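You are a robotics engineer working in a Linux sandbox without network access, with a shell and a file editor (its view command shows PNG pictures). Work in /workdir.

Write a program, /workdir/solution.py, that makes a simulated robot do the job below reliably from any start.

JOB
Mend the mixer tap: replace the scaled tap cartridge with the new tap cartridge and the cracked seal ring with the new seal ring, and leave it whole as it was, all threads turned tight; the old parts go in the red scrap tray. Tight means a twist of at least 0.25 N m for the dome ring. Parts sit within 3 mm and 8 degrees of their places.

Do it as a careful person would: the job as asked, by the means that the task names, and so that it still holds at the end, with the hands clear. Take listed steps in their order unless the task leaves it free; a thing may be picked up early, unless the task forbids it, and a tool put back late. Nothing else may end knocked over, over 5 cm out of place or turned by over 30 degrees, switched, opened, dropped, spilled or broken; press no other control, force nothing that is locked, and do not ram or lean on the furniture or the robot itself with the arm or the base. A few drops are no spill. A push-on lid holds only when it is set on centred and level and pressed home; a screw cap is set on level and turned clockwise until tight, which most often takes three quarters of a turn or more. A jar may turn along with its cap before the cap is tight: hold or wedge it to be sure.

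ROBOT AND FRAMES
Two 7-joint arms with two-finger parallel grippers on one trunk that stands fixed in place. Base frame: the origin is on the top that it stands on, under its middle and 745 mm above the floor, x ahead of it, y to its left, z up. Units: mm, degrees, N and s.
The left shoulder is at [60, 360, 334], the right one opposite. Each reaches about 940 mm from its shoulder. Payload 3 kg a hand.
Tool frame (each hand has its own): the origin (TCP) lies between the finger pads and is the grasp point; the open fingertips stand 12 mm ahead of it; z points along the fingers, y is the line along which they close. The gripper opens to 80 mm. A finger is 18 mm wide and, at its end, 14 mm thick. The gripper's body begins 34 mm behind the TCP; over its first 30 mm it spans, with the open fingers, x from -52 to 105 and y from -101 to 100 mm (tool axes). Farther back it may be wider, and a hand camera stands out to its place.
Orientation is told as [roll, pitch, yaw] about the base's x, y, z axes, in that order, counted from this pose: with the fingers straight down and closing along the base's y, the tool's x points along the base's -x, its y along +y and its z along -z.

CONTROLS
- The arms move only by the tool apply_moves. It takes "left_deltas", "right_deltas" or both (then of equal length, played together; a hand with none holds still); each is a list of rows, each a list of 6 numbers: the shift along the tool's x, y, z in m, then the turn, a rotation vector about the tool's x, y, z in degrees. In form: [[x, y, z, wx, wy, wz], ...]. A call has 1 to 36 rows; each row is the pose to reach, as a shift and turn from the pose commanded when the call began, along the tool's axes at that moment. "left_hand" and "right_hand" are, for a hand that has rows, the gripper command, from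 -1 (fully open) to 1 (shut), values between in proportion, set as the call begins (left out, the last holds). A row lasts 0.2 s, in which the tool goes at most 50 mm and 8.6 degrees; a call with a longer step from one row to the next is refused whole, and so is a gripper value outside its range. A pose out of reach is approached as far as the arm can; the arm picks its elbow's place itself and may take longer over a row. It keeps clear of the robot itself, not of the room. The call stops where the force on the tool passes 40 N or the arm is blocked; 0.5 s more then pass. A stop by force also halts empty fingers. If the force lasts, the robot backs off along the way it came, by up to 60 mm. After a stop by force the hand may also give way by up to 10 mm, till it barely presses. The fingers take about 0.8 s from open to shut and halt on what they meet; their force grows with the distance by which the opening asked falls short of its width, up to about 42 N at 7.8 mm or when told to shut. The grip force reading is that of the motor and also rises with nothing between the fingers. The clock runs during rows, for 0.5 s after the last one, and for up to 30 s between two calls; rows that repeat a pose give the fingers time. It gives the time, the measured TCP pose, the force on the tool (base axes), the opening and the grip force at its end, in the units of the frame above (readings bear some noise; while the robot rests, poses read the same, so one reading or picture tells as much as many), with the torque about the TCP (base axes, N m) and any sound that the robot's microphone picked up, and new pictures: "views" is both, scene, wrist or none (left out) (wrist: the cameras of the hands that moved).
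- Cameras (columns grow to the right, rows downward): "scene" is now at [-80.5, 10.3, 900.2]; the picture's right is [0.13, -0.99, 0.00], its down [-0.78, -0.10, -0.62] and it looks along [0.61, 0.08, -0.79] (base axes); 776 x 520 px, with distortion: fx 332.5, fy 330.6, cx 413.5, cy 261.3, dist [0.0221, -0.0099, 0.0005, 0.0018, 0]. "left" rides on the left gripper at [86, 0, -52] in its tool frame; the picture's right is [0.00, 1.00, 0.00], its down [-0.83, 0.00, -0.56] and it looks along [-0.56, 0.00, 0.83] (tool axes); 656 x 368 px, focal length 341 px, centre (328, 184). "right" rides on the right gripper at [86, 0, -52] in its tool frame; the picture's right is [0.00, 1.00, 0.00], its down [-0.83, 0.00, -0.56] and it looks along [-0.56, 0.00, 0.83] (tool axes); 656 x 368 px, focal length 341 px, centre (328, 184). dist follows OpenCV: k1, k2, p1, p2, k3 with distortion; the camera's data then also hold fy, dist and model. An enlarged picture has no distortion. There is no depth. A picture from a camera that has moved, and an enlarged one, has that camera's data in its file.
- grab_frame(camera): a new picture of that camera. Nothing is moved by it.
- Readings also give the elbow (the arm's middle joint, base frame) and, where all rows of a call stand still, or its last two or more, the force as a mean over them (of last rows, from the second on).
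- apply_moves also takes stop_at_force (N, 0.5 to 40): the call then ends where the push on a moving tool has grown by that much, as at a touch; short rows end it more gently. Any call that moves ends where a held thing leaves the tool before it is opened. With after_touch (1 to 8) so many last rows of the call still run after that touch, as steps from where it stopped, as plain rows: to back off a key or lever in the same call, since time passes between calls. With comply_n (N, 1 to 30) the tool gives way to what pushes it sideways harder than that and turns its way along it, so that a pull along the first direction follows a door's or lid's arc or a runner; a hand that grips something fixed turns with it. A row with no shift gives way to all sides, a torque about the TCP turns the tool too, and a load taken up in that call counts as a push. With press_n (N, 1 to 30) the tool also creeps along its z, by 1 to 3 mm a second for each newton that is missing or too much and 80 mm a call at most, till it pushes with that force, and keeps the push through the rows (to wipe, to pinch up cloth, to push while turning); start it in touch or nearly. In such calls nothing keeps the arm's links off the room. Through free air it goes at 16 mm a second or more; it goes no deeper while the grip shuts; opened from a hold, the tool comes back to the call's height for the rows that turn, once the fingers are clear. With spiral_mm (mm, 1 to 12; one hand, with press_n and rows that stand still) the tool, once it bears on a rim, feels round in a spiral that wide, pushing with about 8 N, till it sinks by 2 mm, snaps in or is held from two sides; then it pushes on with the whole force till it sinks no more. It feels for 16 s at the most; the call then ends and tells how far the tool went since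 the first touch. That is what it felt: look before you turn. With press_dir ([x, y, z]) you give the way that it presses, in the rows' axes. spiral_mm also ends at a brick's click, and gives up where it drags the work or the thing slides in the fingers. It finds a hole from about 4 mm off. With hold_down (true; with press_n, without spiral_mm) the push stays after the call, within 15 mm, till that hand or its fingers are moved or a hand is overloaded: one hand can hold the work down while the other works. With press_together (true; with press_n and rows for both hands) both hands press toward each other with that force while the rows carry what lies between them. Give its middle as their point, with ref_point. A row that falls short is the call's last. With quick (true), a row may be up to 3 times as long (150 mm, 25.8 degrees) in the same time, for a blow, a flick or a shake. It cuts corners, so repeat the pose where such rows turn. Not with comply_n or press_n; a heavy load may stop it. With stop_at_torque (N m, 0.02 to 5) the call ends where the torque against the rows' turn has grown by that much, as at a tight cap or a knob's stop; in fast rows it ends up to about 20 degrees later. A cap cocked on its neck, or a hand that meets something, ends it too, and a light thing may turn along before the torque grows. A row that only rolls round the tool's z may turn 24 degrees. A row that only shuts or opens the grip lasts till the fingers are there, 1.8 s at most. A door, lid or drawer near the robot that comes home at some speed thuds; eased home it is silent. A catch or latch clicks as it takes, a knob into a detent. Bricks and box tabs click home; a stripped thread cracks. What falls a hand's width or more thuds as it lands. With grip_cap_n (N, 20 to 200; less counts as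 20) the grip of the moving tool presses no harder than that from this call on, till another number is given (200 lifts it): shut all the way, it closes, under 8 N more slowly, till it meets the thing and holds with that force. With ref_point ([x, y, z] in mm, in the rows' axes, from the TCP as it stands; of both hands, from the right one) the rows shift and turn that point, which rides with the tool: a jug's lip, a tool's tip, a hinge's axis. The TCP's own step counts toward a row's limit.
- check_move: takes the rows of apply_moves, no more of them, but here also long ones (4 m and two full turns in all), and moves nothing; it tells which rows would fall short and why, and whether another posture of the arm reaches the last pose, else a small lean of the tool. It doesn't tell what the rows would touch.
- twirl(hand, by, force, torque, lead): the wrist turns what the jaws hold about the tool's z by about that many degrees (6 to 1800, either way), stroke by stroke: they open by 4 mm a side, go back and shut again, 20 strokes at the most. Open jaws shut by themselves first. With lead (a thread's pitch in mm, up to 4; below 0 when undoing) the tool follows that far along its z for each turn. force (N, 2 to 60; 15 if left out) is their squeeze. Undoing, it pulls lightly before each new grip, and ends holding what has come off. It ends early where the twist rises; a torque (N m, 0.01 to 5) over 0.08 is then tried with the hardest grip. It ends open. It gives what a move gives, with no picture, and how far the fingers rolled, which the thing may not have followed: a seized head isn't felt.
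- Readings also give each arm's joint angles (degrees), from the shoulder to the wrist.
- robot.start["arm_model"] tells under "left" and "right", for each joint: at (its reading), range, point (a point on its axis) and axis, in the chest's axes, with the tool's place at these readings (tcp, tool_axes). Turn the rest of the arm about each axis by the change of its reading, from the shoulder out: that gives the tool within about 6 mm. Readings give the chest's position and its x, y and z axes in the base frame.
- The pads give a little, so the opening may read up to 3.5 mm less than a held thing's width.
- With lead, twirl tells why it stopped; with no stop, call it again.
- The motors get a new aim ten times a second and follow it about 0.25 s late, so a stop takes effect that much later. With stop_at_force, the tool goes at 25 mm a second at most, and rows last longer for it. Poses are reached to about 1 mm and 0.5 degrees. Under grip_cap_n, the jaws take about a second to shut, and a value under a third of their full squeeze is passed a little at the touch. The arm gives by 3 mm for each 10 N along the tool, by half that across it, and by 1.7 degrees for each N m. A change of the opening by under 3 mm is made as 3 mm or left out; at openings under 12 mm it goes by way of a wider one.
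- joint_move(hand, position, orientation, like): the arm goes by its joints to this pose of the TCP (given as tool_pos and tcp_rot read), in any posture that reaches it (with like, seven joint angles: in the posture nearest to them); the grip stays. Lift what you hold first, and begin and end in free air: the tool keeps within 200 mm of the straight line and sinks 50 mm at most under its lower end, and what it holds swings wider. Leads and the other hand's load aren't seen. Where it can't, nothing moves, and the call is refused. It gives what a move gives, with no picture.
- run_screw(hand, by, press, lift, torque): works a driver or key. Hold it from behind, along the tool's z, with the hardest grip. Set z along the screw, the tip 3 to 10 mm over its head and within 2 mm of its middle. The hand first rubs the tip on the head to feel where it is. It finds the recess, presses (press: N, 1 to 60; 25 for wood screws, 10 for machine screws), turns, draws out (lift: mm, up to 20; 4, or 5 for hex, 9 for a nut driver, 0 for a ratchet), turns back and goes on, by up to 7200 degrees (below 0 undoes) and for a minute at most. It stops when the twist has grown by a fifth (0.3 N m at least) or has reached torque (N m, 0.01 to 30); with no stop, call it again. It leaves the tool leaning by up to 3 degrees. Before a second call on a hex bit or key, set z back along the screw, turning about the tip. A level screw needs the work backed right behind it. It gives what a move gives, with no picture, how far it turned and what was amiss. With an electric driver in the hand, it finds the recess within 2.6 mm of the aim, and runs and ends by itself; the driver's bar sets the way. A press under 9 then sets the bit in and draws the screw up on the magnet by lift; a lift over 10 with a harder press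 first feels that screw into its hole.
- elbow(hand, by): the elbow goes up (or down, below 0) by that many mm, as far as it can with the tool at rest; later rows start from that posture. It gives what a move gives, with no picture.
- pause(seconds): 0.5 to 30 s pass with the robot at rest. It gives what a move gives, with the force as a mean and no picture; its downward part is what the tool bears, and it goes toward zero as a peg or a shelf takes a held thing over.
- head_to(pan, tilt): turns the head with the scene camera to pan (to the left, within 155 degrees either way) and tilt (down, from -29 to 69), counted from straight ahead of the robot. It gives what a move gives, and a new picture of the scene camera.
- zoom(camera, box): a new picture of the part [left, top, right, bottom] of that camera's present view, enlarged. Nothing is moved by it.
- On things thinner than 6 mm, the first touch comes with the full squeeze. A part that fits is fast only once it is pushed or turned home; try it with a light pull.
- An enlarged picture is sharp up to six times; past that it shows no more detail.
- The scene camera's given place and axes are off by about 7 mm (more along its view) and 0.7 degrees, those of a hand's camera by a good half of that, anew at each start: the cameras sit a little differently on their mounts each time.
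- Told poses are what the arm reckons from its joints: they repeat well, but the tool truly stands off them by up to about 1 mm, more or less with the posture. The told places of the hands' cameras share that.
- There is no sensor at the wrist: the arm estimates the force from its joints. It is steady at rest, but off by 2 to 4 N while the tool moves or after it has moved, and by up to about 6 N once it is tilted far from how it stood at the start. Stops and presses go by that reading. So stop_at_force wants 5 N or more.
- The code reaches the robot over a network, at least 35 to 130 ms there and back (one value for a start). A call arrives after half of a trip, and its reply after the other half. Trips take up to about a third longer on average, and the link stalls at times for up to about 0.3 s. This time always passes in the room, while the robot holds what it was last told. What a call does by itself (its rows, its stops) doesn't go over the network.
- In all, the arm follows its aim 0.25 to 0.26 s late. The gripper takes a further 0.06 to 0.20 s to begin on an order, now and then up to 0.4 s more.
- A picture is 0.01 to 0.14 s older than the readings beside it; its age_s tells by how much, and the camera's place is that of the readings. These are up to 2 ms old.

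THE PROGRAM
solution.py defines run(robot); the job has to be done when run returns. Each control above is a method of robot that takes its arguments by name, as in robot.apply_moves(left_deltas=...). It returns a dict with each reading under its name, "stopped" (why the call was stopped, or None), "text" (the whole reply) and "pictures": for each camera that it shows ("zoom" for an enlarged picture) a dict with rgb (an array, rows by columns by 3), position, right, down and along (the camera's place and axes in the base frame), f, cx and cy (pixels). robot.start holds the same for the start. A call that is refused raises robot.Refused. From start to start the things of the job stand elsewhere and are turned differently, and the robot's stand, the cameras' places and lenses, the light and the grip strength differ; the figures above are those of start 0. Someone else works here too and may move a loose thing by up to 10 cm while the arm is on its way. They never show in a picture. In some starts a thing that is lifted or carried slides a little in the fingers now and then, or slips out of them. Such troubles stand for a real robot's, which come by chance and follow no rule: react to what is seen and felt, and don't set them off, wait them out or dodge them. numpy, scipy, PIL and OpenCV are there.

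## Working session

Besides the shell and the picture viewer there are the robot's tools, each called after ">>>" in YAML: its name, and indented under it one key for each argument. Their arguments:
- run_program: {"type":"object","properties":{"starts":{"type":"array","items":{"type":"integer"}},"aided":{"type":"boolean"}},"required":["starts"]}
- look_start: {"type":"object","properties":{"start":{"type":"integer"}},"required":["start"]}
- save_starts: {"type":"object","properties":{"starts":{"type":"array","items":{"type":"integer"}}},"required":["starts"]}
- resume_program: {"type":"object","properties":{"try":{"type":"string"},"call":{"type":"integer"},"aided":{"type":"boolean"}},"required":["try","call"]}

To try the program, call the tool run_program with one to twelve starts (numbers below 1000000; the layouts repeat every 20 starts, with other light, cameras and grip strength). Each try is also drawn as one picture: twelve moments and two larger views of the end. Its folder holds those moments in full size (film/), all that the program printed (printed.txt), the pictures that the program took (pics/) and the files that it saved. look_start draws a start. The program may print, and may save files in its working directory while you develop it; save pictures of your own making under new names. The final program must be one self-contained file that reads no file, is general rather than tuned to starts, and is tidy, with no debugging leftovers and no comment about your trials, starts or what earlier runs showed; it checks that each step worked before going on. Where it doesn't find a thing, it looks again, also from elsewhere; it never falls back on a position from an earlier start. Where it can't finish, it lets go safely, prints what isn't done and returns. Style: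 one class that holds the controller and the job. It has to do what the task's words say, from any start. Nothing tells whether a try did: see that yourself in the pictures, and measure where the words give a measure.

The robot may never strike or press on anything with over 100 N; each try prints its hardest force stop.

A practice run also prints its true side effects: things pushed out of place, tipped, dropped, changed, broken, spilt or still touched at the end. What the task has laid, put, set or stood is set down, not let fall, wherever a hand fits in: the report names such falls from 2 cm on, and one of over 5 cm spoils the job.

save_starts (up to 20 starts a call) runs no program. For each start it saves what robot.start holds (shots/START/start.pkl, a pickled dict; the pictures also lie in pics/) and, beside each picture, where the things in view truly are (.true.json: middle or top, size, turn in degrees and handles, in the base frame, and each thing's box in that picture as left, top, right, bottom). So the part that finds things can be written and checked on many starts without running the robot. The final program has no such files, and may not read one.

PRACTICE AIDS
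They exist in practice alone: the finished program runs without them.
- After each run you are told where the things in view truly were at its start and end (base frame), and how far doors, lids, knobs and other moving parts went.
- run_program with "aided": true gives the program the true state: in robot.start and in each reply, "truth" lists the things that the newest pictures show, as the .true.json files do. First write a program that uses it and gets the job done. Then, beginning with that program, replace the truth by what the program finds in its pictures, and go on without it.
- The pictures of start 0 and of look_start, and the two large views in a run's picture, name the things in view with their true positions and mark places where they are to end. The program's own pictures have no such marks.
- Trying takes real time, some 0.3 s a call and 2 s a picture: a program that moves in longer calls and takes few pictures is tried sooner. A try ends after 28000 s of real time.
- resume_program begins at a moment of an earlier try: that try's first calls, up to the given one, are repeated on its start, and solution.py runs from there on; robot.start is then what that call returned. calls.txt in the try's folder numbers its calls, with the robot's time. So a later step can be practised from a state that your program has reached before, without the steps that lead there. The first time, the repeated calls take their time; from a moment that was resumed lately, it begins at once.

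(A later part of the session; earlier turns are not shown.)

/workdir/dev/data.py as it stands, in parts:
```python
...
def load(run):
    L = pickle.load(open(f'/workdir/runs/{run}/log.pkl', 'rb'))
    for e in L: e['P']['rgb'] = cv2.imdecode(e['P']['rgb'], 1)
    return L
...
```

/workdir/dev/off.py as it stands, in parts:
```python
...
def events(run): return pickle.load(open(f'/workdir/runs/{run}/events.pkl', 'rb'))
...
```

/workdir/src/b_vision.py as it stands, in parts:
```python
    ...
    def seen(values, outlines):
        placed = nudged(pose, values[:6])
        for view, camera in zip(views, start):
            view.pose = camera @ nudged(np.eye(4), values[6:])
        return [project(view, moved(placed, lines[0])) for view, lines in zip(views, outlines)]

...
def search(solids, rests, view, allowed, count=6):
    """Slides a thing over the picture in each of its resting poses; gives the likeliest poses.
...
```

```bash
cd /workdir; for s in 20 21 23; do echo == $s; grep -v '^    ' runs/046_start$s/dev.txt | grep -v refit_tap | cut -c1-190 | awk '/DROP/{f=1} f' | head -60; done
```

```text
== 20
# DROP lever at [473.6, -12.0, 145.7]
  !! put_down: DROP lever
  !! take_off: DROP lever
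# free_hand (call 31 t57.7)
# take_off dome ring (call 33 t59.4)
  spot [0.1s] dome ring: p [501.5, 21.0, 86.2] yaw 45.4 tilt 0.0 | err [-0.5, -0.0, 0.2] true yaw 45.0 tilt 0 like [0.63, 0.65]
# pick_up dome ring (call 38 t66.4)
  choose [0.1s] [501.5, 21.0, 100.7, 0.4, 0.0, 0.0]
  confirm [0.0s] dome ring p [501.6, 21.0, 86.2] yaw 45.4 tilt 0.0 | err [-0.4, 0.0, 0.2] true yaw 45.0 tilt 0 like 0.69
# put_down (call 75 t130.0)
  choose [0.1s] [318.1, -50.4, 27.0, 135.0, 0.0, 0.0]
# DROP dome ring at [409.4, -14.7, 185.4]
  !! put_down: DROP dome ring
  !! take_off: DROP dome ring
# free_hand (call 77 t133.9)
# scrap old cartridge (call 79 t136.1)
  spot [0.1s] scrap tray: p [673.7, 89.6, 12.0] yaw 45.0 tilt 0.0 | err [-0.3, -0.4, -0.5] true yaw 45.0 tilt 0 like [0.65, 0.88]
  spot [0.1s] old cartridge: p [501.7, 20.8, 64.1] yaw 44.3 tilt 0.0 | err [0.8, -0.3, 0.1] true yaw 45.0 tilt 0 like [0.62, 0.62] tint 0.00
# pick_up old cartridge (call 88 t149.5)
  choose [0.0s] [501.7, 20.8, 127.6, 224.3, 0.0, 0.0]
  confirm [0.0s] old cartridge p [501.6, 20.9, 64.1] yaw 44.3 tilt 0.0 | err [0.7, -0.1, 0.1] true yaw 45.0 tilt 0 like 0.52
# put_down scrap tray (call 95 t161.4)
  choose [0.0s] [645.7, 61.5, 79.5, 225.0, 0.0, 0.0]
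# DROP old cartridge at [502.0, 21.4, 116.7]
  !! put_down: DROP old cartridge
  !! scrap: DROP old cartridge
# free_hand (call 97 t163.9)
# scrap old cartridge (call 99 t165.5)
  spot [0.1s] scrap tray: p [673.6, 89.5, 12.0] yaw 44.9 tilt 0.0 | err [-0.4, -0.5, -0.5] true yaw 45.0 tilt 0 like [0.82, 0.88]
  spot [0.8s] old cartridge: p [501.8, 20.9, 63.6] yaw 42.5 tilt 0.0 | err [-0.2, -0.2, -0.4] true yaw 47.0 tilt 0 like [0.58, 0.61] tint -0.07
  spot [0.1s] old cartridge: p [501.6, 20.7, 63.7] yaw 43.3 tilt 0.0 | err [-0.4, -0.4, -0.3] true yaw 47.0 tilt 0 like [0.55, 0.58] tint -0.07
# pick_up old cartridge (call 112 t184.6)
  choose [0.0s] [501.6, 20.7, 127.2, 223.3, 0.0, 0.0]
  confirm [0.0s] old cartridge p [501.8, 20.4, 63.7] yaw 43.2 tilt 0.0 | err [-0.2, -0.6, -0.3] true yaw 47.0 tilt 0 like 0.42
# put_down scrap tray (call 120 t198.8)
  choose [0.0s] [646.2, 62.1, 79.3, 224.9, 0.0, 0.0]
  confirm [0.0s] scrap tray p [673.8, 89.3, 12.0] yaw 45.0 tilt 0.0 | err [-0.2, -0.7, -0.5] true yaw 45.0 tilt 0 like 0.82
  check_grip [0.3s] old cartridge: True diff [0.2, -0.1, 0.0] rot [-0.2, -0.1, -0.0] like 0.38 p [646.4, 62.0, 46.9] yaw 44.7 tilt 0.6 | err [-0.8, 0.2, 0.9] true yaw 44.0 tilt 0
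  spot [0.1s] old cartridge: p [647.0, 62.0, 16.4] yaw 43.7 tilt 0.0 | err [-0.0, -0.1, 0.4] true yaw 44.0 tilt 0 like [0.64, 0.51] tint -0.22
# scrap old seal ring (call 131 t215.7)
  spot [0.1s] scrap tray: p [673.8, 89.1, 12.4] yaw 45.0 tilt 0.0 | err [-0.2, -0.9, -0.1] true yaw 45.0 tilt 0 like [0.87, 0.84]
  spot [0.1s] old seal ring: p [647.0, 62.4, 48.2] yaw 45.2 tilt 0.0 | err [-0.0, -0.6, 0.2] true yaw 35.0 tilt 0 like [0.65, 0.63] tint -0.09
# pick_up old seal ring (call 139 t224.8)
  choose [0.1s] [647.0, 62.4, 56.2, 120.2, 0.0, 0.0]
  confirm [0.0s] old seal ring p [646.8, 62.1, 48.2] yaw 45.2 tilt 0.0 | err [-0.2, -0.9, 0.2] true yaw 35.0 tilt 0 like 0.61
# put_down scrap tray (call 146 t238.6)
  choose [0.3s] [701.2, 116.6, 29.9, 225.0, 0.0, 0.0]
# DROP old seal ring at [654.9, 69.5, 101.7]
  !! put_down: DROP old seal ring
  !! scrap: DROP old seal ring
# free_hand (call 148 t241.6)
# scrap old seal ring (call 150 t244.2)
  spot [0.1s] scrap tray: p [673.8, 89.1, 12.4] yaw 45.1 tilt 0.0 | err [-0.2, -0.9, -0.1] true yaw 45.0 tilt 0 like [0.81, 0.87]
  spot [0.9s] old seal ring: p [679.4, 88.2, 16.3] yaw 0.2 tilt 0.0 | err [0.4, -0.8, 0.3] true yaw -164.0 tilt 180 like [0.73, 0.74] tint -0.09
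  spot [0.1s] old seal ring: p [679.3, 88.1, 16.5] yaw 0.1 tilt 0.0 | err [0.3, -0.9, 0.5] true yaw -164.0 tilt 180 like [0.69, 0.68] tint -0.10
# pick_up old seal ring (call 163 t259.6)
  !! choose: there is no room for the hand at the old seal ring
  !! pick_up: there is no room for the hand at the old seal ring
  !! scrap: there is no room for the hand at the old seal ring
# free_hand (call 163 t259.6)
== 21
# DROP lever at [488.3, 4.9, 146.4]
  !! put_down: DROP lever
  !! take_off: DROP lever
# free_hand (call 31 t59.5)
# take_off dome ring (call 33 t61.1)
  spot [0.1s] dome ring: p [501.6, 21.3, 85.8] yaw 44.9 tilt 0.0 | err [-0.4, 0.3, -0.2] true yaw 45.0 tilt 0 like [0.69, 0.68]
# pick_up dome ring (call 38 t67.5)
  choose [0.1s] [501.6, 21.3, 100.3, 194.9, 0.0, 0.0]
  confirm [0.0s] dome ring p [501.4, 21.1, 85.8] yaw 44.9 tilt 0.0 | err [-0.6, 0.1, -0.2] true yaw 45.0 tilt 0 like 0.66
# put_down (call 93 t158.6)
  choose [0.4s] [317.7, -91.3, 26.3, 150.0, 0.0, 0.0]
# DROP dome ring at [501.0, 21.2, 184.3]
  !! put_down: DROP dome ring
  !! take_off: DROP dome ring
# free_hand (call 95 t162.6)
# scrap old cartridge (call 97 t164.7)
  spot [0.1s] scrap tray: p [673.8, 90.6, 12.3] yaw 44.8 tilt 0.0 | err [-0.2, 0.6, -0.2] true yaw 45.0 tilt 0 like [0.83, 0.87]
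  spot [3.1s] old cartridge: p [502.5, 21.4, 76.0] yaw 40.6 tilt 0.0 | err [-0.5, 1.3, 12.0] true yaw 43.0 tilt 0 like [0.48, 0.37] tint -0.04
# pick_up old cartridge (call 106 t178.1)
  !! choose: there is no room for the hand at the old cartridge
  !! pick_up: there is no room for the hand at the old cartridge
  !! scrap: there is no room for the hand at the old cartridge
# free_hand (call 106 t178.1)
# scrap old cartridge (call 107 t182.2)
  spot [0.1s] scrap tray: p [673.7, 90.9, 12.3] yaw 44.9 tilt 0.0 | err [-0.3, 0.9, -0.2] true yaw 45.0 tilt 0 like [0.79, 0.87]
  calibrate [1.6s] p [501.8, 21.9, 0.0] yaw 44.8 tilt 0.0 | err [-0.4, 1.0, -0.0] true yaw 45.0 tilt 0 like 0.50 mount [0.9, -1.6, -8.4]
  spot [2.9s] old cartridge: p [502.9, 20.6, 63.5] yaw 43.6 tilt 0.0 | err [-0.1, 0.5, -0.5] true yaw 43.0 tilt 0 like [0.44, 0.5] tint 0.00
# pick_up old cartridge (call 132 t224.0)
  !! choose: there is no room for the hand at the old cartridge
  !! pick_up: there is no room for the hand at the old cartridge
  !! scrap: there is no room for the hand at the old cartridge
# free_hand (call 132 t224.0)
# scrap old cartridge (call 133 t227.9)
  spot [0.1s] scrap tray: p [673.5, 90.9, 12.1] yaw 44.8 tilt 0.0 | err [-0.5, 0.9, -0.4] true yaw 45.0 tilt 0 like [0.83, 0.63]
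  spot [3.0s] old cartridge: p [503.1, 21.6, 77.8] yaw 39.0 tilt 0.0 | err [0.0, 1.4, 13.8] true yaw 43.0 tilt 0 like [0.42, 0.42] tint -0.05
# pick_up old cartridge (call 142 t244.8)
  !! choose: there is no room for the hand at the old cartridge
  !! pick_up: there is no room for the hand at the old cartridge
  !! scrap: there is no room for the hand at the old cartridge
# free_hand (call 142 t244.8)
# scrap old cartridge (call 143 t248.7)
  spot [0.1s] scrap tray: p [673.8, 91.0, 12.2] yaw 44.9 tilt 0.0 | err [-0.2, 1.0, -0.3] true yaw 45.0 tilt 0 like [0.87, 0.83]
  spot [3.3s] old cartridge: p [502.8, 20.7, 63.4] yaw 43.6 tilt 0.0 | err [-0.2, 0.6, -0.6] true yaw 43.0 tilt 0 like [0.44, 0.49] tint 0.00
# pick_up old cartridge (call 152 t265.5)
  !! choose: there is no room for the hand at the old cartridge
  !! pick_up: there is no room for the hand at the old cartridge
  !! scrap: there is no room for the hand at the old cartridge
# free_hand (call 152 t265.5)
# scrap old cartridge (call 153 t269.8)
  spot [0.1s] scrap tray: p [673.5, 91.1, 12.1] yaw 44.8 tilt 0.0 | err [-0.5, 1.1, -0.4] true yaw 45.0 tilt 0 like [0.87, 0.61]
  spot [3.4s] old cartridge: p [502.5, 21.3, 62.8] yaw 43.0 tilt 0.0 | err [-0.5, 1.2, -1.2] true yaw 43.0 tilt 0 like [0.43, 0.33] tint 0.00
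# pick_up old cartridge (call 162 t286.8)
  !! choose: there is no room for the hand at the old cartridge
  !! pick_up: there is no room for the hand at the old cartridge
  !! scrap: there is no room for the hand at the old cartridge
# free_hand (call 162 t286.8)
# scrap old cartridge (call 163 t291.2)
  spot [0.1s] scrap tray: p [673.8, 90.9, 12.3] yaw 44.9 tilt 0.0 | err [-0.2, 0.9, -0.2] true yaw 45.0 tilt 0 like [0.87, 0.84]
  spot [0.8s] old cartridge: p [503.0, 20.3, 63.4] yaw 44.3 tilt 0.0 | err [0.1, 0.2, -0.6] true yaw 43.0 tilt 0 like [0.48, 0.5] tint 0.00
# pick_up old cartridge (call 172 t308.5)
== 23
# DROP lever at [459.9, -28.9, 145.3]
  !! put_down: DROP lever
  !! take_off: DROP lever
# free_hand (call 31 t61.7)
# take_off dome ring (call 33 t63.3)
  spot [0.1s] dome ring: p [501.3, 20.1, 86.1] yaw 45.1 tilt 0.0 | err [-0.7, -0.9, 0.1] true yaw 45.0 tilt 0 like [0.64, 0.68]
# pick_up dome ring (call 38 t70.2)
  choose [0.1s] [501.3, 20.1, 100.6, 0.1, 0.0, 0.0]
  confirm [0.0s] dome ring p [501.3, 20.2, 86.1] yaw 45.1 tilt 0.0 | err [-0.7, -0.8, 0.1] true yaw 45.0 tilt 0 like 0.73
# put_down (call 76 t135.8)
  choose [0.9s] [296.5, -71.7, 27.1, 135.0, 0.0, 0.0]
  check_grip [0.2s] dome ring: True diff [0.1, 0.1, 0.3] rot [0.7, -0.4, 0.0] like 0.47 p [297.0, -72.2, 89.6] yaw 180.0 tilt 0.6 | err [-0.0, -0.4, -0.4] true yaw 94.0 tilt 0
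  spot [0.1s] dome ring: p [296.2, -72.0, 11.7] yaw -180.0 tilt 0.0 | err [0.2, -1.0, -0.3] true yaw 94.0 tilt 0 like [0.59, 0.63]
# scrap old cartridge (call 86 t155.4)
  calibrate [1.4s] p [501.2, 20.1, 0.0] yaw 45.0 tilt 0.0 | err [0.1, -0.8, -0.0] true yaw 45.0 tilt 0 like 0.47 mount [1.8, 0.8, 1.1]
  spot [0.1s] scrap tray: p [671.2, 130.3, 12.1] yaw 50.8 tilt 0.0 | err [-0.8, 0.3, -0.4] true yaw -129.0 tilt 0 like [0.85, 0.88]
  spot [0.1s] old cartridge: p [501.0, 21.0, 63.3] yaw 44.2 tilt 0.0 | err [0.0, 0.9, -0.7] true yaw 45.0 tilt 0 like [0.52, 0.7] tint 0.00
# pick_up old cartridge (call 111 t197.2)
  choose [0.0s] [501.0, 21.0, 126.8, -135.8, 0.0, 0.0]
  confirm [0.0s] old cartridge p [501.1, 20.8, 63.3] yaw 44.2 tilt 0.0 | err [0.1, 0.7, -0.7] true yaw 45.0 tilt 0 like 0.36
# put_down scrap tray (call 119 t210.6)
  choose [0.0s] [647.0, 100.6, 80.7, -129.2, 0.0, 0.0]
# DROP old cartridge at [625.6, 89.3, 115.5]
  !! put_down: DROP old cartridge
  !! scrap: DROP old cartridge
# free_hand (call 121 t214.3)
# scrap old cartridge (call 123 t216.2)
  spot [0.1s] scrap tray: p [671.1, 130.4, 11.9] yaw 50.8 tilt 0.0 | err [-0.9, 0.4, -0.6] true yaw -129.0 tilt 0 like [0.84, 0.85]
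  spot [1.8s] old cartridge: p [644.1, 100.0, 15.8] yaw 54.9 tilt 0.0 | err [-0.7, 0.1, -0.2] true yaw 51.0 tilt 0 like [0.54, 0.57] tint -0.07
  spot [4.0s] old cartridge: p [644.3, 100.2, 16.0] yaw 57.4 tilt 0.0 | err [-0.4, 0.4, -0.0] true yaw 51.0 tilt 0 like [0.48, 0.46] tint -0.11
# pick_up old cartridge (call 136 t234.1)
  choose [0.0s] [644.3, 100.2, 79.5, -32.6, 0.0, 0.0]
  confirm [0.0s] old cartridge p [644.3, 100.2, 16.0] yaw 57.4 tilt 0.0 | err [-0.4, 0.4, -0.0] true yaw 51.0 tilt 0 like 0.48
# put_down scrap tray (call 143 t247.8)
  choose [0.0s] [646.5, 100.2, 79.5, -39.2, 0.0, 0.0]
  confirm [0.0s] scrap tray p [671.2, 130.4, 11.9] yaw 50.8 tilt 0.0 | err [-0.8, 0.4, -0.6] true yaw -129.0 tilt 0 like 0.77
  check_grip [0.2s] old cartridge: True diff [-0.4, 0.1, -0.0] rot [0.1, 0.2, 0.0] like 0.36 p [647.0, 99.5, 46.3] yaw 50.8 tilt 0.3 | err [0.3, 0.6, 0.3] true yaw 52.0 tilt 0
  spot [0.1s] old cartridge: p [646.9, 100.2, 15.1] yaw 50.2 tilt 0.0 | err [0.0, 0.3, -0.9] true yaw 52.0 tilt 0 like [0.6, 0.63] tint -0.12
# scrap old seal ring (call 154 t261.3)
  spot [0.1s] scrap tray: p [671.2, 130.3, 12.2] yaw 50.8 tilt 0.0 | err [-0.8, 0.3, -0.3] true yaw -129.0 tilt 0 like [0.86, 0.86]
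  spot [0.1s] old seal ring: p [646.2, 100.7, 48.1] yaw 50.7 tilt 0.0 | err [-0.8, 0.7, 0.1] true yaw 51.0 tilt 0 like [0.62, 0.64] tint -0.08
# pick_up old seal ring (call 162 t270.4)
  choose [0.1s] [646.2, 100.7, 56.1, -24.3, 0.0, 0.0]
  confirm [0.0s] old seal ring p [646.1, 100.6, 48.1] yaw 50.7 tilt 0.0 | err [-0.9, 0.6, 0.1] true yaw 51.0 tilt 0 like 0.61
# put_down scrap tray (call 169 t284.1)
  choose [0.2s] [695.7, 160.4, 29.7, -129.2, 0.0, 0.0]
# DROP old seal ring at [692.3, 156.6, 102.0]
  !! put_down: DROP old seal ring
  !! scrap: DROP old seal ring
# free_hand (call 171 t289.2)
# scrap old seal ring (call 173 t292.0)
  spot [0.1s] scrap tray: p [671.0, 130.2, 12.1] yaw 50.8 tilt 0.0 | err [-1.0, 0.2, -0.4] true yaw -129.0 tilt 0 like [0.86, 0.82]
  spot [0.9s] old seal ring: p [692.2, 156.3, 15.9] yaw 0.1 tilt 0.0 | err [-0.8, 0.3, -0.1] true yaw -46.0 tilt 0 like [0.76, 0.74] tint -0.08
  spot [0.1s] old seal ring: p [692.5, 156.5, 16.1] yaw 0.1 tilt 0.0 | err [-0.5, 0.5, 0.1] true yaw -46.0 tilt 0 like [0.73, 0.73] tint -0.08
# pick_up old seal ring (call 186 t309.0)
  choose [0.2s] [692.5, 156.5, 27.8, -134.9, 0.0, 0.0]
  confirm [0.0s] old seal ring p [692.5, 156.4, 16.1] yaw 0.1 tilt 0.0 | err [-0.5, 0.4, 0.1] true yaw -46.0 tilt 0 like 0.56
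# put_down scrap tray (call 193 t324.9)
  choose [0.2s] [695.7, 160.5, 29.6, -129.2, 0.0, 0.0]
  confirm [0.0s] scrap tray p [671.4, 129.9, 12.1] yaw 50.6 tilt 0.0 | err [-0.6, -0.1, -0.4] true yaw -130.0 tilt 0 like 0.61
```

```bash
cd /workdir; for f in runs/0{3[5-9],4[0-5],47,48}_start*/dev.txt; do [ -f $f ] || continue; grep -n -m3 -B2 'slipped out' $f | grep -E '^[0-9]+-    ' | tail -n 3 | sed "s|^|$f |" | cut -c1-200 | awk 'NR==1||1' | grep -v picture | tail -n 2; grep 'slipped out' $f | sort | uniq -c | head -3; done 2>/dev/null | head -120; ls runs | tail -80 | tr '\n' ' '
```

```text
runs/037_start2/dev.txt 44-    30 t58.6 r n12 d[11.1, 149.5, 41.1, 0.1, 0.0, 29.6]  -> [331.6, -90.7, 104.8] [-0.1, -0.1, 105.0] F [0.6, 0.8, -1.6] T 0.12 w 44.0 g 48.6  
runs/037_start2/dev.txt 45-    31 t62.4 r n15 d[0.0, 0.0, 74.4, -0.0, 0.0, -0.0] {'stop_at_force': 12} -> [332.2, -90.1, 48.1] [0.0, -0.1, 105.1] F [-1.3, -2.2, 9.5] T 0.14 w 2.1 g 1.9  STOP stopped i
      1   !! put_down: the lever slipped out of the fingers
      1   !! take_off: the lever slipped out of the fingers
runs/037_start5/dev.txt 289-    218 t375.5 r n12 d[-79.6, -120.0, 53.6, -0.0, -0.1, 14.8]  -> [530.3, 161.2, 160.1] [0.1, 0.2, 120.1] F [0.4, -0.3, -2.4] T 0.35 w 0.0 g 29.4 HEARD thud STOP stopped in
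      1   !! put_down: the new seal ring slipped out of the fingers
runs/041_start0/dev.txt 214-    159 t260.4 r n2 d[-0.1, 0.0, -2.2, 0.0, -0.0, 0.0]  -> [479.0, 139.0, 91.7] [-0.1, 0.2, 19.7] F [0.5, 0.7, 0.5] T 0.01 w 8.1 g 42.6  
runs/041_start0/dev.txt 215-    160 t261.9 r n21 d[20.7, -120.4, -83.4, 0.1, -0.2, -115.9]  -> [479.3, 138.9, 158.0] [-0.1, 0.0, 19.2] F [1.3, 2.0, -0.5] T -0.12 w 0.0 g 32.4  STOP stopped in row 4 (r
      1   !! fit_cartridge: the new cartridge slipped out of the fingers
      1   !! refit: the new cartridge slipped out of the fingers
runs/042_start1/dev.txt 106-    82 t142.9 r n15 d[-139.2, -35.9, 20.1, 0.1, 0.0, 55.8]  -> [360.8, -7.5, 159.9] [-0.2, 0.0, 150.1] F [2.2, -2.2, -0.5] T -0.02 w 26.7 g 0.0 HEARD thud STOP stopped in r
runs/042_start1/dev.txt 137-    101 t167.8 r n14 d[70.7, -132.4, 33.6, -0.0, 0.1, -0.6]  -> [519.7, 25.7, 179.5] [0.3, -0.2, 134.2] F [0.8, -1.2, 0.5] T -0.03 w 0.0 g 26.7  STOP stopped in row 4 (righ
      1   !! put_down: the dome ring slipped out of the fingers
      1   !! put_down: the old cartridge slipped out of the fingers
      1   !! scrap: the old cartridge slipped out of the fingers
runs/042_start3/dev.txt 338-    250 t398.8 r n21 d[-82.5, -116.9, 41.0, 5.3, -1.5, 104.7]  -> [503.2, 17.8, 169.5] [0.9, -3.0, 134.8] F [0.8, -1.1, -1.5] T -0.07 w 0.0 g 26.1  STOP stopped in row 3 (r
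      1   !! put_down: the new seal ring slipped out of the fingers
runs/042_start6/dev.txt 47-    32 t58.5 r n15 d[0.1, 0.0, 74.0, -0.1, -0.1, 0.0] {'stop_at_force': 12} -> [333.7, -91.8, 90.9] [0.1, 0.0, 104.9] F [0.7, -0.5, -0.5] T 0.08 w 24.4 g 0.0  STOP stopped i
      1   !! put_down: the lever slipped out of the fingers
      1   !! take_off: the lever slipped out of the fingers
runs/043_start10/dev.txt 214-    159 t270.0 r n2 d[-0.0, 0.0, -2.1, 0.0, -0.0, 0.0]  -> [529.7, 269.0, 91.9] [0.1, 0.0, 56.3] F [-0.4, 0.3, -2.0] T -0.05 w 8.3 g 45.8  
runs/043_start10/dev.txt 215-    160 t271.9 r n15 d[260.8, -54.5, -83.9, 0.1, 0.0, -78.9]  -> [528.2, 265.5, 159.3] [0.1, 0.0, 57.5] F [1.1, -0.9, -0.7] T -0.15 w 0.0 g 35.6  STOP stopped in row 5 (ri
      1   !! fit_cartridge: the new cartridge slipped out of the fingers
      1   !! refit: the new cartridge slipped out of the fingers
runs/043_start7/dev.txt 270-    207 t333.6 r n2 d[-0.2, 0.0, -2.0, 0.0, 0.0, -0.1]  -> [268.6, -34.0, 92.1] [0.1, -0.2, 123.9] F [-0.5, -1.0, -1.0] T 0.23 w 8.4 g 37.7  
runs/043_start7/dev.txt 271-    208 t335.0 r n11 d[45.5, -164.7, -83.6, 0.1, 0.2, -11.4]  -> [268.7, -34.3, 160.1] [0.2, 0.0, 124.4] F [-2.0, 0.2, -0.6] T -0.02 w 0.0 g 28.8  STOP stopped in row 4 (ri
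      1   !! fit_cartridge: the new cartridge slipped out of the fingers
      1   !! refit: the new cartridge slipped out of the fingers
runs/043_start9/dev.txt 141-    106 t185.7 r n14 d[70.0, -132.9, 34.2, 0.0, -0.1, -1.4]  -> [407.9, 59.3, 179.8] [0.1, 0.1, 134.0] F [-0.6, 0.8, 0.8] T -0.02 w 0.0 g 31.0  STOP stopped in row 4 (right
runs/043_start9/dev.txt 178-    129 t218.5 r n14 d[71.2, -133.4, 33.9, -0.1, -0.0, -1.2]  -> [540.5, 96.5, 153.3] [0.0, 0.1, 134.8] F [0.3, 1.5, 0.9] T 0.06 w 0.0 g 30.8 HEARD thud STOP stopped in row
      2   !! put_down: the old cartridge slipped out of the fingers
      2   !! scrap: the old cartridge slipped out of the fingers
runs/044_start9/dev.txt 108-    83 t166.2 r n15 d[0.9, -0.3, 74.6, -0.0, -0.2, 0.2] {'stop_at_force': 12} -> [254.9, 27.0, 77.6] [0.3, -0.4, 150.0] F [-1.6, 1.0, -0.7] T 0.07 w 13.8 g 0.0  STOP stoppe
      1   !! put_down: the dome ring slipped out of the fingers
      1   !! take_off: the dome ring slipped out of the fingers
024_start0 024_start1 024_start10 024_start11 024_start12 024_start13 024_start14 024_start19 024_start3 024_start5 024_start7 024_start8 025_start7 026_start1 026_start7 027_start2 028_start7 029_start0 029_start1 029_start10 029_start11 029_start2 029_start3 029_start4 029_start5 029_start6 029_start7 029_start8 029_start9 030_start2 030_start7 031_start2 032_start2 033_start2 034_start2 035_start2 036_start2 037_start0 037_start1 037_start2 037_start3 037_start4 037_start5 038_start0 039_start0 040_start0 040_start1 040_start3 040_start4 040_start5 041_start0 042_start1 042_start3 042_start4 042_start5 042_start6 043_start10 043_start11 043_start12 043_start7 043_start8 043_start9 044_start10 044_start13 044_start14 044_start15 044_start16 044_start17 044_start18 044_start19 044_start9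 045_start10 046_start20 046_start21 046_start22 046_start23 046_start24 046_start25 047_start22 048_start22 
```

```bash
cd /workdir; cat > dev/fate.py <<'E'
"""for each drop/slip: where the part truly lay at the next looks"""
import sys, pickle, glob, re
N={'lever': 'tap lever', 'dome ring': 'dome ring', 'old cartridge': 'scaled tap cartridge', 'new cartridge': 'tap cartridge','old seal ring': 'cracked seal ring', 'new seal ring': 'seal ring'}
for pat in sys.argv[1:]:
  for r in sorted(glob.glob(f'/workdir/runs/{pat}_start*')):
    try: ev=pickle.load(open(r+'/events.pkl','rb'))
    except Exception: continue
    n=0; seen=set()
    for l in open(r+'/dev.txt'):
        m=re.match(r'    (\d+) ',l)
        if m: n=int(m.group(1)); last=l
        m=re.search(r'# DROP (.*) at',l) or re.search(r'!! \w+: the (.*) slipped',l)
        if m and (n,m.group(1)) not in seen:
            seen.add((n,m.group(1))); nm=m.group(1)
            pos=re.search(r'-> (\[.*?\])',last)
            later=[e for e in ev if e['views'] and e['views'][0]['n']>n+2]
            t=later[1]['truth'].get(N[nm]) if len(later)>1 else None
            print(r.split('/')[-1], n, nm, pos and pos.group(1), '=>', t and (t['centre'], 'yaw', t['yaw'], 'tilt', t['tilt']), 'tap', t and later[1]['world']['tap'][:2,3].round())
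E
python3 dev/fate.py 037 04?
```

```text
037_start2 31 lever [332.2, -90.1, 48.1] => ([339.0, -122.0, 28.0], 'yaw', 12.0, 'tilt', 0) tap [430.  23.]
037_start5 218 new seal ring [530.3, 161.2, 160.1] => ([403.0, -25.0, 15.0], 'yaw', 80.0, 'tilt', 180) tap [502.  22.]
041_start0 160 new cartridge [479.3, 138.9, 158.0] => ([479.0, 139.0, 46.0], 'yaw', -73.0, 'tilt', 0) tap [500.  19.]
042_start1 82 dome ring [360.8, -7.5, 159.9] => ([371.0, 1.0, 24.0], 'yaw', 111.0, 'tilt', 0) tap [501.  21.]
042_start1 101 old cartridge [519.7, 25.7, 179.5] => ([499.0, 18.0, 118.0], 'yaw', 43.0, 'tilt', 9) tap [501.  21.]
042_start3 250 new seal ring [503.2, 17.8, 169.5] => ([499.0, 19.0, 112.0], 'yaw', 11.0, 'tilt', 35) tap [501.  20.]
042_start6 32 lever [333.7, -91.8, 90.9] => ([349.0, -121.0, 28.0], 'yaw', 18.0, 'tilt', 0) tap [432.  22.]
043_start10 160 new cartridge [528.2, 265.5, 159.3] => ([488.0, 329.0, 17.0], 'yaw', -161.0, 'tilt', 90) tap [430.  22.]
043_start7 208 new cartridge [268.7, -34.3, 160.1] => ([271.0, -35.0, 46.0], 'yaw', 34.0, 'tilt', 0) tap [431.  20.]
043_start9 106 old cartridge [407.9, 59.3, 179.8] => ([396.0, 55.0, 98.0], 'yaw', 44.0, 'tilt', 0) tap [395.  56.]
043_start9 129 old cartridge [540.5, 96.5, 153.3] => ([547.0, 91.0, 50.0], 'yaw', 44.0, 'tilt', 0) tap [395.  56.]
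044_start9 83 dome ring [254.9, 27.0, 77.6] => ([254.0, 28.0, 24.0], 'yaw', 99.0, 'tilt', 0) tap [395.  56.]
046_start20 30 lever [473.3, -11.6, 160.3] => ([353.0, -170.0, 24.0], 'yaw', -142.0, 'tilt', 176) tap [501.  21.]
046_start20 76 dome ring [409.5, -14.6, 200.4] => ([405.0, -18.0, 24.0], 'yaw', 127.0, 'tilt', 0) tap [502.  21.]
046_start20 96 old cartridge [501.4, 20.7, 180.2] => ([503.0, 20.0, 98.0], 'yaw', 47.0, 'tilt', 0) tap [502.  21.]
046_start20 147 old seal ring [654.8, 69.6, 109.4] => ([679.0, 89.0, 19.0], 'yaw', -164.0, 'tilt', 180) tap [501.  21.]
046_start20 228 new cartridge [480.9, 139.5, 149.9] => ([456.0, 187.0, 17.0], 'yaw', -170.0, 'tilt', 90) tap [501.  21.]
046_start20 416 new seal ring [528.7, 162.2, 135.8] => ([529.0, 161.0, 15.0], 'yaw', 30.0, 'tilt', 0) tap [501.  21.]
046_start21 30 lever [488.3, 4.9, 160.7] => ([365.0, -167.0, 23.0], 'yaw', 172.0, 'tilt', 176) tap [502.  21.]
046_start21 94 dome ring [501.3, 21.3, 198.6] => ([503.0, 19.0, 107.0], 'yaw', -87.0, 'tilt', 12) tap [502.  22.]
046_start22 83 dome ring [369.2, 7.9, 159.7] => ([190.0, -38.0, 17.0], 'yaw', -163.0, 'tilt', 158) tap [432.  20.]
046_start22 103 old cartridge [576.0, 62.3, 179.4] => ([577.0, 61.0, 50.0], 'yaw', 45.0, 'tilt', 0) tap [432.  20.]
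046_start22 153 old seal ring [581.7, 67.0, 110.1] => ([582.0, 70.0, 51.0], 'yaw', 62.0, 'tilt', 0) tap [432.  20.]
046_start23 30 lever [460.0, -29.0, 160.0] => ([461.0, -70.0, 28.0], 'yaw', 30.0, 'tilt', 0) tap [501.  20.]
046_start23 120 old cartridge [626.1, 89.9, 180.0] => ([646.0, 99.0, 50.0], 'yaw', 51.0, 'tilt', 0) tap [501.  21.]
046_start23 170 old seal ring [692.2, 156.4, 109.7] => ([693.0, 156.0, 19.0], 'yaw', -46.0, 'tilt', 0) tap [501.  21.]
046_start23 222 new cartridge [528.4, 131.1, 166.6] => ([525.0, 126.0, 46.0], 'yaw', -54.0, 'tilt', 0) tap [501.  20.]
046_start23 293 new seal ring [524.4, 138.4, 159.2] => ([522.0, 124.0, 15.0], 'yaw', 33.0, 'tilt', 0) tap [501.  20.]
046_start23 385 dome ring [333.0, -105.5, 140.1] => ([330.0, -102.0, 24.0], 'yaw', 136.0, 'tilt', 0) tap [501.  20.]
046_start24 30 lever [430.8, 21.7, 159.7] => ([455.0, -3.0, 132.0], 'yaw', 45.0, 'tilt', 6) tap [431.  21.]
046_start25 30 lever [430.7, -58.7, 159.9] => ([440.0, -112.0, 28.0], 'yaw', 22.0, 'tilt', 0) tap [502.  21.]
046_start25 103 old cartridge [646.9, 62.8, 178.9] => ([649.0, 63.0, 50.0], 'yaw', 45.0, 'tilt', 0) tap [503.  22.]
046_start25 153 old seal ring [698.8, 113.0, 110.2] => ([698.0, 113.0, 19.0], 'yaw', 158.0, 'tilt', 0) tap [503.  22.]
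046_start25 293 new seal ring [532.7, 162.3, 64.3] => ([531.0, 163.0, 15.0], 'yaw', 29.0, 'tilt', 0) tap [503.  21.]
046_start25 346 dome ring [417.6, -16.4, 190.1] => ([373.0, -58.0, 24.0], 'yaw', -161.0, 'tilt', 180) tap [503.  21.]
```

```bash
cd /workdir; grep -v '^    ' runs/046_start20/dev.txt | grep -v refit_tap | cut -c1-190 | awk '/DROP new cartridge at/{f=1} f' | head -90
```

```text
# DROP new cartridge at [480.6, 139.5, 86.3]
  !! fit_cartridge: DROP new cartridge
  !! refit: DROP new cartridge
# free_hand (call 229 t379.8)
# refit new cartridge (call 231 t381.5)
# fit_cartridge (call 231 t381.5)
  spot [3.0s] new cartridge: p [463.3, 152.8, 17.0] yaw -169.5 tilt 89.7 | err [1.7, -0.6, -1.1] true yaw -170.0 tilt 90 like [0.69, 0.75, 0.75] tint 0.09
  spot [1.0s] new cartridge: p [463.3, 152.8, 17.7] yaw -169.8 tilt 90.3 | err [-0.3, -1.0, -0.3] true yaw -170.0 tilt 90 like [0.61, 0.62, 0.67] tint 0.07
# pick_up new cartridge (call 248 t410.9)
  choose [0.0s] [460.3, 168.5, 17.6, 145.7, 0.2, 0.2]
  confirm [0.0s] new cartridge p [463.2, 152.8, 17.7] yaw -169.8 tilt 90.3 | err [-0.4, -1.0, -0.3] true yaw -170.0 tilt 90 like 0.65
# put_down (call 255 t423.4)
  choose [2.7s] [424.2, -198.6, 29.4, 45.0, 0.0, 0.0]
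  check_grip [0.2s] new cartridge: True diff [-1.1, 0.0, -1.2] rot [0.3, -1.9, -0.3] like 0.55 p [409.3, -198.4, 105.1] yaw 93.6 tilt 88.3 | err [-0.7, -1.8, 2.4] true yaw 93.0 tilt 89
  spot [1.2s] new cartridge: p [407.7, -199.4, 29.7] yaw 91.3 tilt 90.2 | err [-0.3, -0.1, -0.2] true yaw 92.0 tilt 90 like [0.73, 0.78, 0.69] tint 0.10
# pick_up new cartridge (call 267 t453.1)
  choose [0.0s] [423.7, -198.9, 29.6, 46.7, 0.1, 0.1]
  confirm [0.0s] new cartridge p [407.8, -199.0, 29.7] yaw 91.4 tilt 90.2 | err [-0.2, 0.3, -0.2] true yaw 92.0 tilt 90 like 0.66
# put_down (call 274 t468.2)
  choose [2.0s] [424.1, -198.8, 29.5, 45.0, 0.0, 0.0]
  check_grip [0.2s] new cartridge: False diff [0.0, 0.0, 0.0] rot [0.0, 0.0, 0.0] like 0.21 p [407.7, -197.7, 104.6] yaw 90.1 tilt 90.1 | err [-0.3, -2.3, 0.8] true yaw 93.0 tilt 90
  spot [1.1s] new cartridge: p [408.0, -197.9, 29.5] yaw 93.3 tilt 90.1 | err [-0.0, -2.7, -0.9] true yaw 93.0 tilt 90 like [0.73, 0.8, 0.75] tint 0.10
# pick_up new cartridge (call 286 t492.9)
  choose [0.0s] [424.0, -197.0, 29.4, 48.3, 0.1, 0.1]
  confirm [0.0s] new cartridge p [408.3, -197.7, 29.5] yaw 93.4 tilt 90.1 | err [0.3, -2.5, -0.9] true yaw 93.0 tilt 90 like 0.64
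# put_down (call 293 t507.5)
  choose [2.2s] [424.1, -198.8, 29.3, 45.0, 0.0, 0.0]
  check_grip [0.2s] new cartridge: False diff [0.0, 0.0, 0.0] rot [0.0, 0.0, 0.0] like 0.06 p [408.2, -198.3, 105.0] yaw 90.0 tilt 89.8 | err [-0.8, -4.0, -0.1] true yaw 94.0 tilt 90
  spot [1.0s] new cartridge: p [408.2, -202.6, 29.8] yaw 94.1 tilt 89.7 | err [-1.0, -0.2, 0.2] true yaw 94.0 tilt 90 like [0.77, 0.8, 0.7] tint 0.10
# pick_up new cartridge (call 305 t532.3)
  choose [0.0s] [442.1, -200.5, 30.0, 93.6, -0.3, 0.0]
  confirm [0.0s] new cartridge p [408.4, -202.7, 29.8] yaw 94.0 tilt 89.7 | err [-0.7, -0.4, 0.2] true yaw 94.0 tilt 90 like 0.63
# put_down (call 313 t546.5)
  choose [1.1s] [437.0, -211.3, 32.5, 45.0, 0.0, 0.0]
  check_grip [0.2s] new cartridge: True diff [-0.4, 0.2, -0.0] rot [-0.1, -0.0, 0.2] like 0.43 p [413.0, -186.3, 101.5] yaw 45.2 tilt 89.9 | err [-1.1, -0.5, -0.2] true yaw 45.0 tilt 90
  !! fit_cartridge: the new cartridge won't stand upright
  !! refit: the new cartridge won't stand upright
# free_hand (call 318 t558.1)
# refit new cartridge (call 319 t561.5)
# fit_cartridge (call 319 t561.5)
  spot [1.1s] new cartridge: p [417.5, -183.1, 29.7] yaw 44.7 tilt 89.9 | err [-1.0, -0.7, 0.4] true yaw 45.0 tilt 90 like [0.76, 0.65, 0.75] tint 0.08
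# pick_up new cartridge (call 329 t579.1)
  choose [0.0s] [449.9, -215.8, 29.8, 134.7, -0.0, -19.9]
  confirm [0.0s] new cartridge p [417.7, -183.1, 29.7] yaw 44.8 tilt 89.9 | err [-0.8, -0.7, 0.4] true yaw 45.0 tilt 90 like 0.59
# put_down (call 338 t595.0)
  choose [0.7s] [420.0, -194.6, 60.9, -45.0, -0.0, 58.0]
  check_grip [0.2s] new cartridge: False diff [0.0, 0.0, 0.0] rot [0.0, 0.0, 0.0] like 0.27 p [426.4, -201.2, 59.1] yaw -105.7 tilt 11.9 | err [-0.1, -1.0, 0.1] true yaw -95.0 tilt 12
  spot [1.2s] new cartridge: p [426.7, -201.2, 11.7] yaw -94.5 tilt 0.0 | err [-0.8, -0.1, -0.3] true yaw -95.0 tilt 0 like [0.83, 0.76, 0.84] tint 0.07
# pick_up new cartridge (call 365 t625.0)
  choose [0.0s] [426.7, -201.2, 75.2, 85.5, 0.0, 0.0]
  confirm [0.0s] new cartridge p [426.8, -201.0, 11.7] yaw -94.5 tilt 0.0 | err [-0.7, 0.1, -0.3] true yaw -95.0 tilt 0 like 0.77
# insert (call 373 t644.9)
  check_grip [0.3s] new cartridge: True diff [0.2, -0.2, 0.0] rot [-0.3, -0.2, -0.0] like 0.63 p [501.6, 20.8, 106.8] yaw 45.2 tilt 0.3 | err [-0.5, -0.3, -0.2] true yaw 45.0 tilt 0
  spot [0.1s] new cartridge: p [502.0, 21.0, 63.9] yaw 45.0 tilt 0.0 | err [0.1, -0.0, -0.1] true yaw 45.0 tilt 0 like [0.61, 0.71] tint -0.04
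# refit new seal ring (call 383 t660.5)
# fit_seal (call 383 t660.5)
  spot [0.1s] new cartridge: p [502.2, 21.2, 64.1] yaw 44.9 tilt 0.0 | err [0.2, 0.1, 0.1] true yaw 45.0 tilt 0 like [0.68, 0.54] tint -0.04
  spot [0.1s] new seal ring: p [611.5, 201.4, 20.7] yaw -0.1 tilt 0.0 | err [-0.5, -0.6, 0.7] true yaw 45.0 tilt 0 like [0.72, 0.62] tint 0.13
# pick_up new seal ring (call 391 t670.5)
  choose [0.0s] [601.6, 191.5, 35.2, 134.9, 0.0, 0.0]
  confirm [0.0s] new seal ring p [611.4, 201.0, 20.7] yaw -0.1 tilt 0.0 | err [-0.6, -1.0, 0.7] true yaw 45.0 tilt 0 like 0.70
# put_down (call 398 t681.7)
  choose [0.0s] [517.9, 154.8, 26.6, 120.0, 0.0, 0.0]
  spot [0.1s] new seal ring: p [529.1, 161.8, 12.1] yaw -14.8 tilt 0.0 | err [0.1, -0.2, 0.1] true yaw 30.0 tilt 0 like [0.82, 0.83] tint 0.12
# pick_up new seal ring (call 408 t699.2)
  choose [0.1s] [529.1, 161.8, 23.8, 135.2, 0.0, 0.0]
  confirm [0.0s] new seal ring p [529.0, 162.0, 12.1] yaw -14.8 tilt 0.0 | err [-0.0, 0.0, 0.1] true yaw 30.0 tilt 0 like 0.78
# DROP new seal ring at [529.0, 161.9, 123.4]
  !! fit_seal: DROP new seal ring
  !! refit: DROP new seal ring
# free_hand (call 417 t713.5)
# refit new seal ring (call 419 t715.3)
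# fit_seal (call 419 t715.3)
  spot [0.1s] new cartridge: p [501.7, 21.1, 63.6] yaw 45.3 tilt 0.0 | err [-0.2, 0.0, -0.4] true yaw 45.0 tilt 0 like [0.61, 0.69] tint -0.04
  spot [0.6s] new seal ring: p [529.1, 160.2, 12.0] yaw 0.0 tilt 0.0 | err [0.1, -0.8, -0.0] true yaw 30.0 tilt 0 like [0.83, 0.83] tint 0.12
  spot [0.1s] new seal ring: p [529.4, 160.2, 12.5] yaw -0.0 tilt 0.0 | err [0.4, -0.8, 0.5] true yaw 30.0 tilt 0 like [0.82, 0.81] tint 0.12
# pick_up new seal ring (call 432 t732.5)
  choose [0.1s] [529.4, 160.2, 24.2, 135.0, 0.0, 0.0]
  confirm [0.0s] new seal ring p [529.2, 160.0, 12.5] yaw -0.0 tilt 0.0 | err [0.2, -1.0, 0.5] true yaw 30.0 tilt 0 like 0.78
  check_grip [0.2s] new seal ring: True diff [0.0, -0.1, -0.4] rot [-0.1, -1.0, -0.0] like 0.08 p [502.0, 21.5, 144.1] yaw 0.0 tilt 1.0 | err [0.1, -0.6, 0.1] true yaw 30.0 tilt 0
# insert (call 443 t751.3)
  check_grip [0.2s] new seal ring: True diff [0.0, -0.1, 0.1] rot [-0.0, 0.3, -0.0] like 0.55 p [502.0, 21.0, 119.7] yaw 0.5 tilt 0.4 | err [-0.0, -1.0, 0.7] true yaw 31.0 tilt 1
  spot [0.1s] new seal ring: p [501.4, 21.6, 96.0] yaw 0.5 tilt 0.0 | err [0.4, -0.4, -0.0] true yaw 30.0 tilt 0 like [0.63, 0.64] tint 0.12
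# refit dome ring (call 454 t764.1)
# fit_dome (call 454 t764.1)
  spot [0.1s] new seal ring: p [501.2, 21.5, 96.1] yaw 0.5 tilt 0.0 | err [0.2, -0.5, 0.1] true yaw 30.0 tilt 0 like [0.64, 0.65] tint 0.11
  spot [1.0s] dome ring: p [405.1, -18.1, 9.3] yaw -0.2 tilt 0.0 | err [0.1, -0.1, -2.7] true yaw 127.0 tilt 0 like [0.65, 0.6]
  spot [0.1s] dome ring: p [404.8, -18.3, 11.7] yaw -0.3 tilt 0.0 | err [-0.2, -0.3, -0.3] true yaw 127.0 tilt 0 like [0.6, 0.56]
# pick_up dome ring (call 466 t779.5)
  !! choose: there is no room for the hand at the dome ring
```

```bash
cd /workdir; grep -v '^    ' runs/046_start22/dev.txt | grep -v refit_tap | cut -c1-170 | awk '/DROP old seal ring at/{f=1} f' | head -30;  grep -v '^    ' runs/046_start23/dev.txt | grep -v refit_tap | cut -c1-170 | awk '/# fit_lever/{f=1} f' | head -20
```

```text
# DROP old seal ring at [581.7, 66.7, 102.4]
  !! put_down: DROP old seal ring
  !! scrap: DROP old seal ring
# free_hand (call 154 t246.1)
# scrap old seal ring (call 156 t249.1)
  spot [0.1s] scrap tray: p [604.0, 89.1, 12.1] yaw 45.1 tilt 0.0 | err [1.0, -0.9, -0.4] true yaw 45.0 tilt 0 like [0.66, 0.87]
  spot [1.3s] old seal ring: None like 
  spot [1.0s] old seal ring: p [427.0, 13.6, 27.2] yaw -0.1 tilt 0.0 | err [-155.0, -56.4, -20.8] true yaw 62.0 tilt 0 like [0.0, 0.37, 0.46, 0.31] tint -0.08
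  spot [0.8s] old seal ring: None like 
  spot [2.3s] old seal ring: p [421.3, -30.6, 24.2] yaw 0.0 tilt 0.0 | err [-160.7, -100.6, -23.8] true yaw 62.0 tilt 0 like [0.02, 0.33, 0.0, 0.45] tint -0.07
  spot [0.4s] old seal ring: p [576.2, 64.3, 53.0] yaw 43.6 tilt 0.0 | err [-5.8, -5.7, 5.0] true yaw 62.0 tilt 0 like [0.55, 0.0] tint -0.12
  spot [1.3s] old seal ring: None like 
  spot [2.3s] old seal ring: p [539.8, 193.0, 21.2] yaw 0.0 tilt 0.0 | err [-42.2, 123.0, -26.8] true yaw 62.0 tilt 0 like [0.0, 0.45, 0.32, 0.0] tint -0.01
  spot [0.9s] old seal ring: None like 
  !! scrap: the old seal ring is not to be seen
# free_hand (call 205 t332.1)
# scrap old seal ring (call 206 t334.9)
  spot [0.1s] scrap tray: p [604.0, 89.4, 12.1] yaw 45.0 tilt 0.0 | err [1.0, -0.6, -0.4] true yaw 45.0 tilt 0 like [0.87, 0.75]
  spot [2.4s] old seal ring: p [426.6, 13.7, 27.0] yaw 0.0 tilt 0.0 | err [-155.4, -56.3, -21.0] true yaw 62.0 tilt 0 like [0.0, 0.38, 0.32, 0.3] tint -0.08
  spot [0.9s] old seal ring: None like 
  spot [2.2s] old seal ring: None like 
  spot [2.4s] old seal ring: p [580.3, 68.0, 54.5] yaw 43.5 tilt 0.0 | err [-1.7, -2.0, 6.5] true yaw 62.0 tilt 0 like [0.37, 0.49, 0.0, 0.0] tint -0.10
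  spot [1.3s] old seal ring: None like 
  !! scrap: the old seal ring is not to be seen
# free_hand (call 242 t398.0)
# scrap old seal ring (call 243 t401.0)
  !! scrap: the arm fell short
# free_hand (call 244 t401.8)
# scrap old seal ring (call 245 t402.6)
  !! scrap: the arm fell short
# fit_lever (call 452 t748.3)
  spot [0.1s] new cartridge: p [501.5, 19.3, 64.0] yaw 45.5 tilt 0.0 | err [-0.5, -0.8, -0.0] true yaw 45.0 tilt 0 like [0.7, 0.77] tint 0.00
  spot [2.3s] lever: p [444.2, -43.0, 11.3] yaw 30.9 tilt 0.0 | err [-0.1, 0.0, -0.7] true yaw 30.0 tilt 0 like [0.64, 0.63]
  spot [0.1s] lever: p [444.5, -43.1, 12.0] yaw 30.4 tilt 0.0 | err [-0.0, -0.2, 0.0] true yaw 30.0 tilt 0 like [0.67, 0.51]
# pick_up lever (call 464 t764.9)
  !! choose: there is no room for the hand at the lever
  !! pick_up: there is no room for the hand at the lever
  !! fit_lever: there is no room for the hand at the lever
  !! refit: there is no room for the hand at the lever
# free_hand (call 464 t764.9)
# refit lever (call 465 t767.4)
# fit_lever (call 465 t767.4)
  spot [0.1s] new cartridge: p [501.6, 19.3, 63.8] yaw 45.2 tilt 0.0 | err [-0.4, -0.8, -0.2] true yaw 45.0 tilt 0 like [0.78, 0.69] tint 0.00
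  spot [0.1s] lever: p [444.5, -41.6, 12.0] yaw 30.1 tilt 0.0 | err [-0.1, 1.2, 0.0] true yaw 30.0 tilt 0 like [0.69, 0.6]
# pick_up lever (call 474 t786.1)
  !! choose: there is no room for the hand at the lever
  !! pick_up: there is no room for the hand at the lever
  !! fit_lever: there is no room for the hand at the lever
  !! refit: there is no room for the hand at the lever
# free_hand (call 474 t786.1)
```

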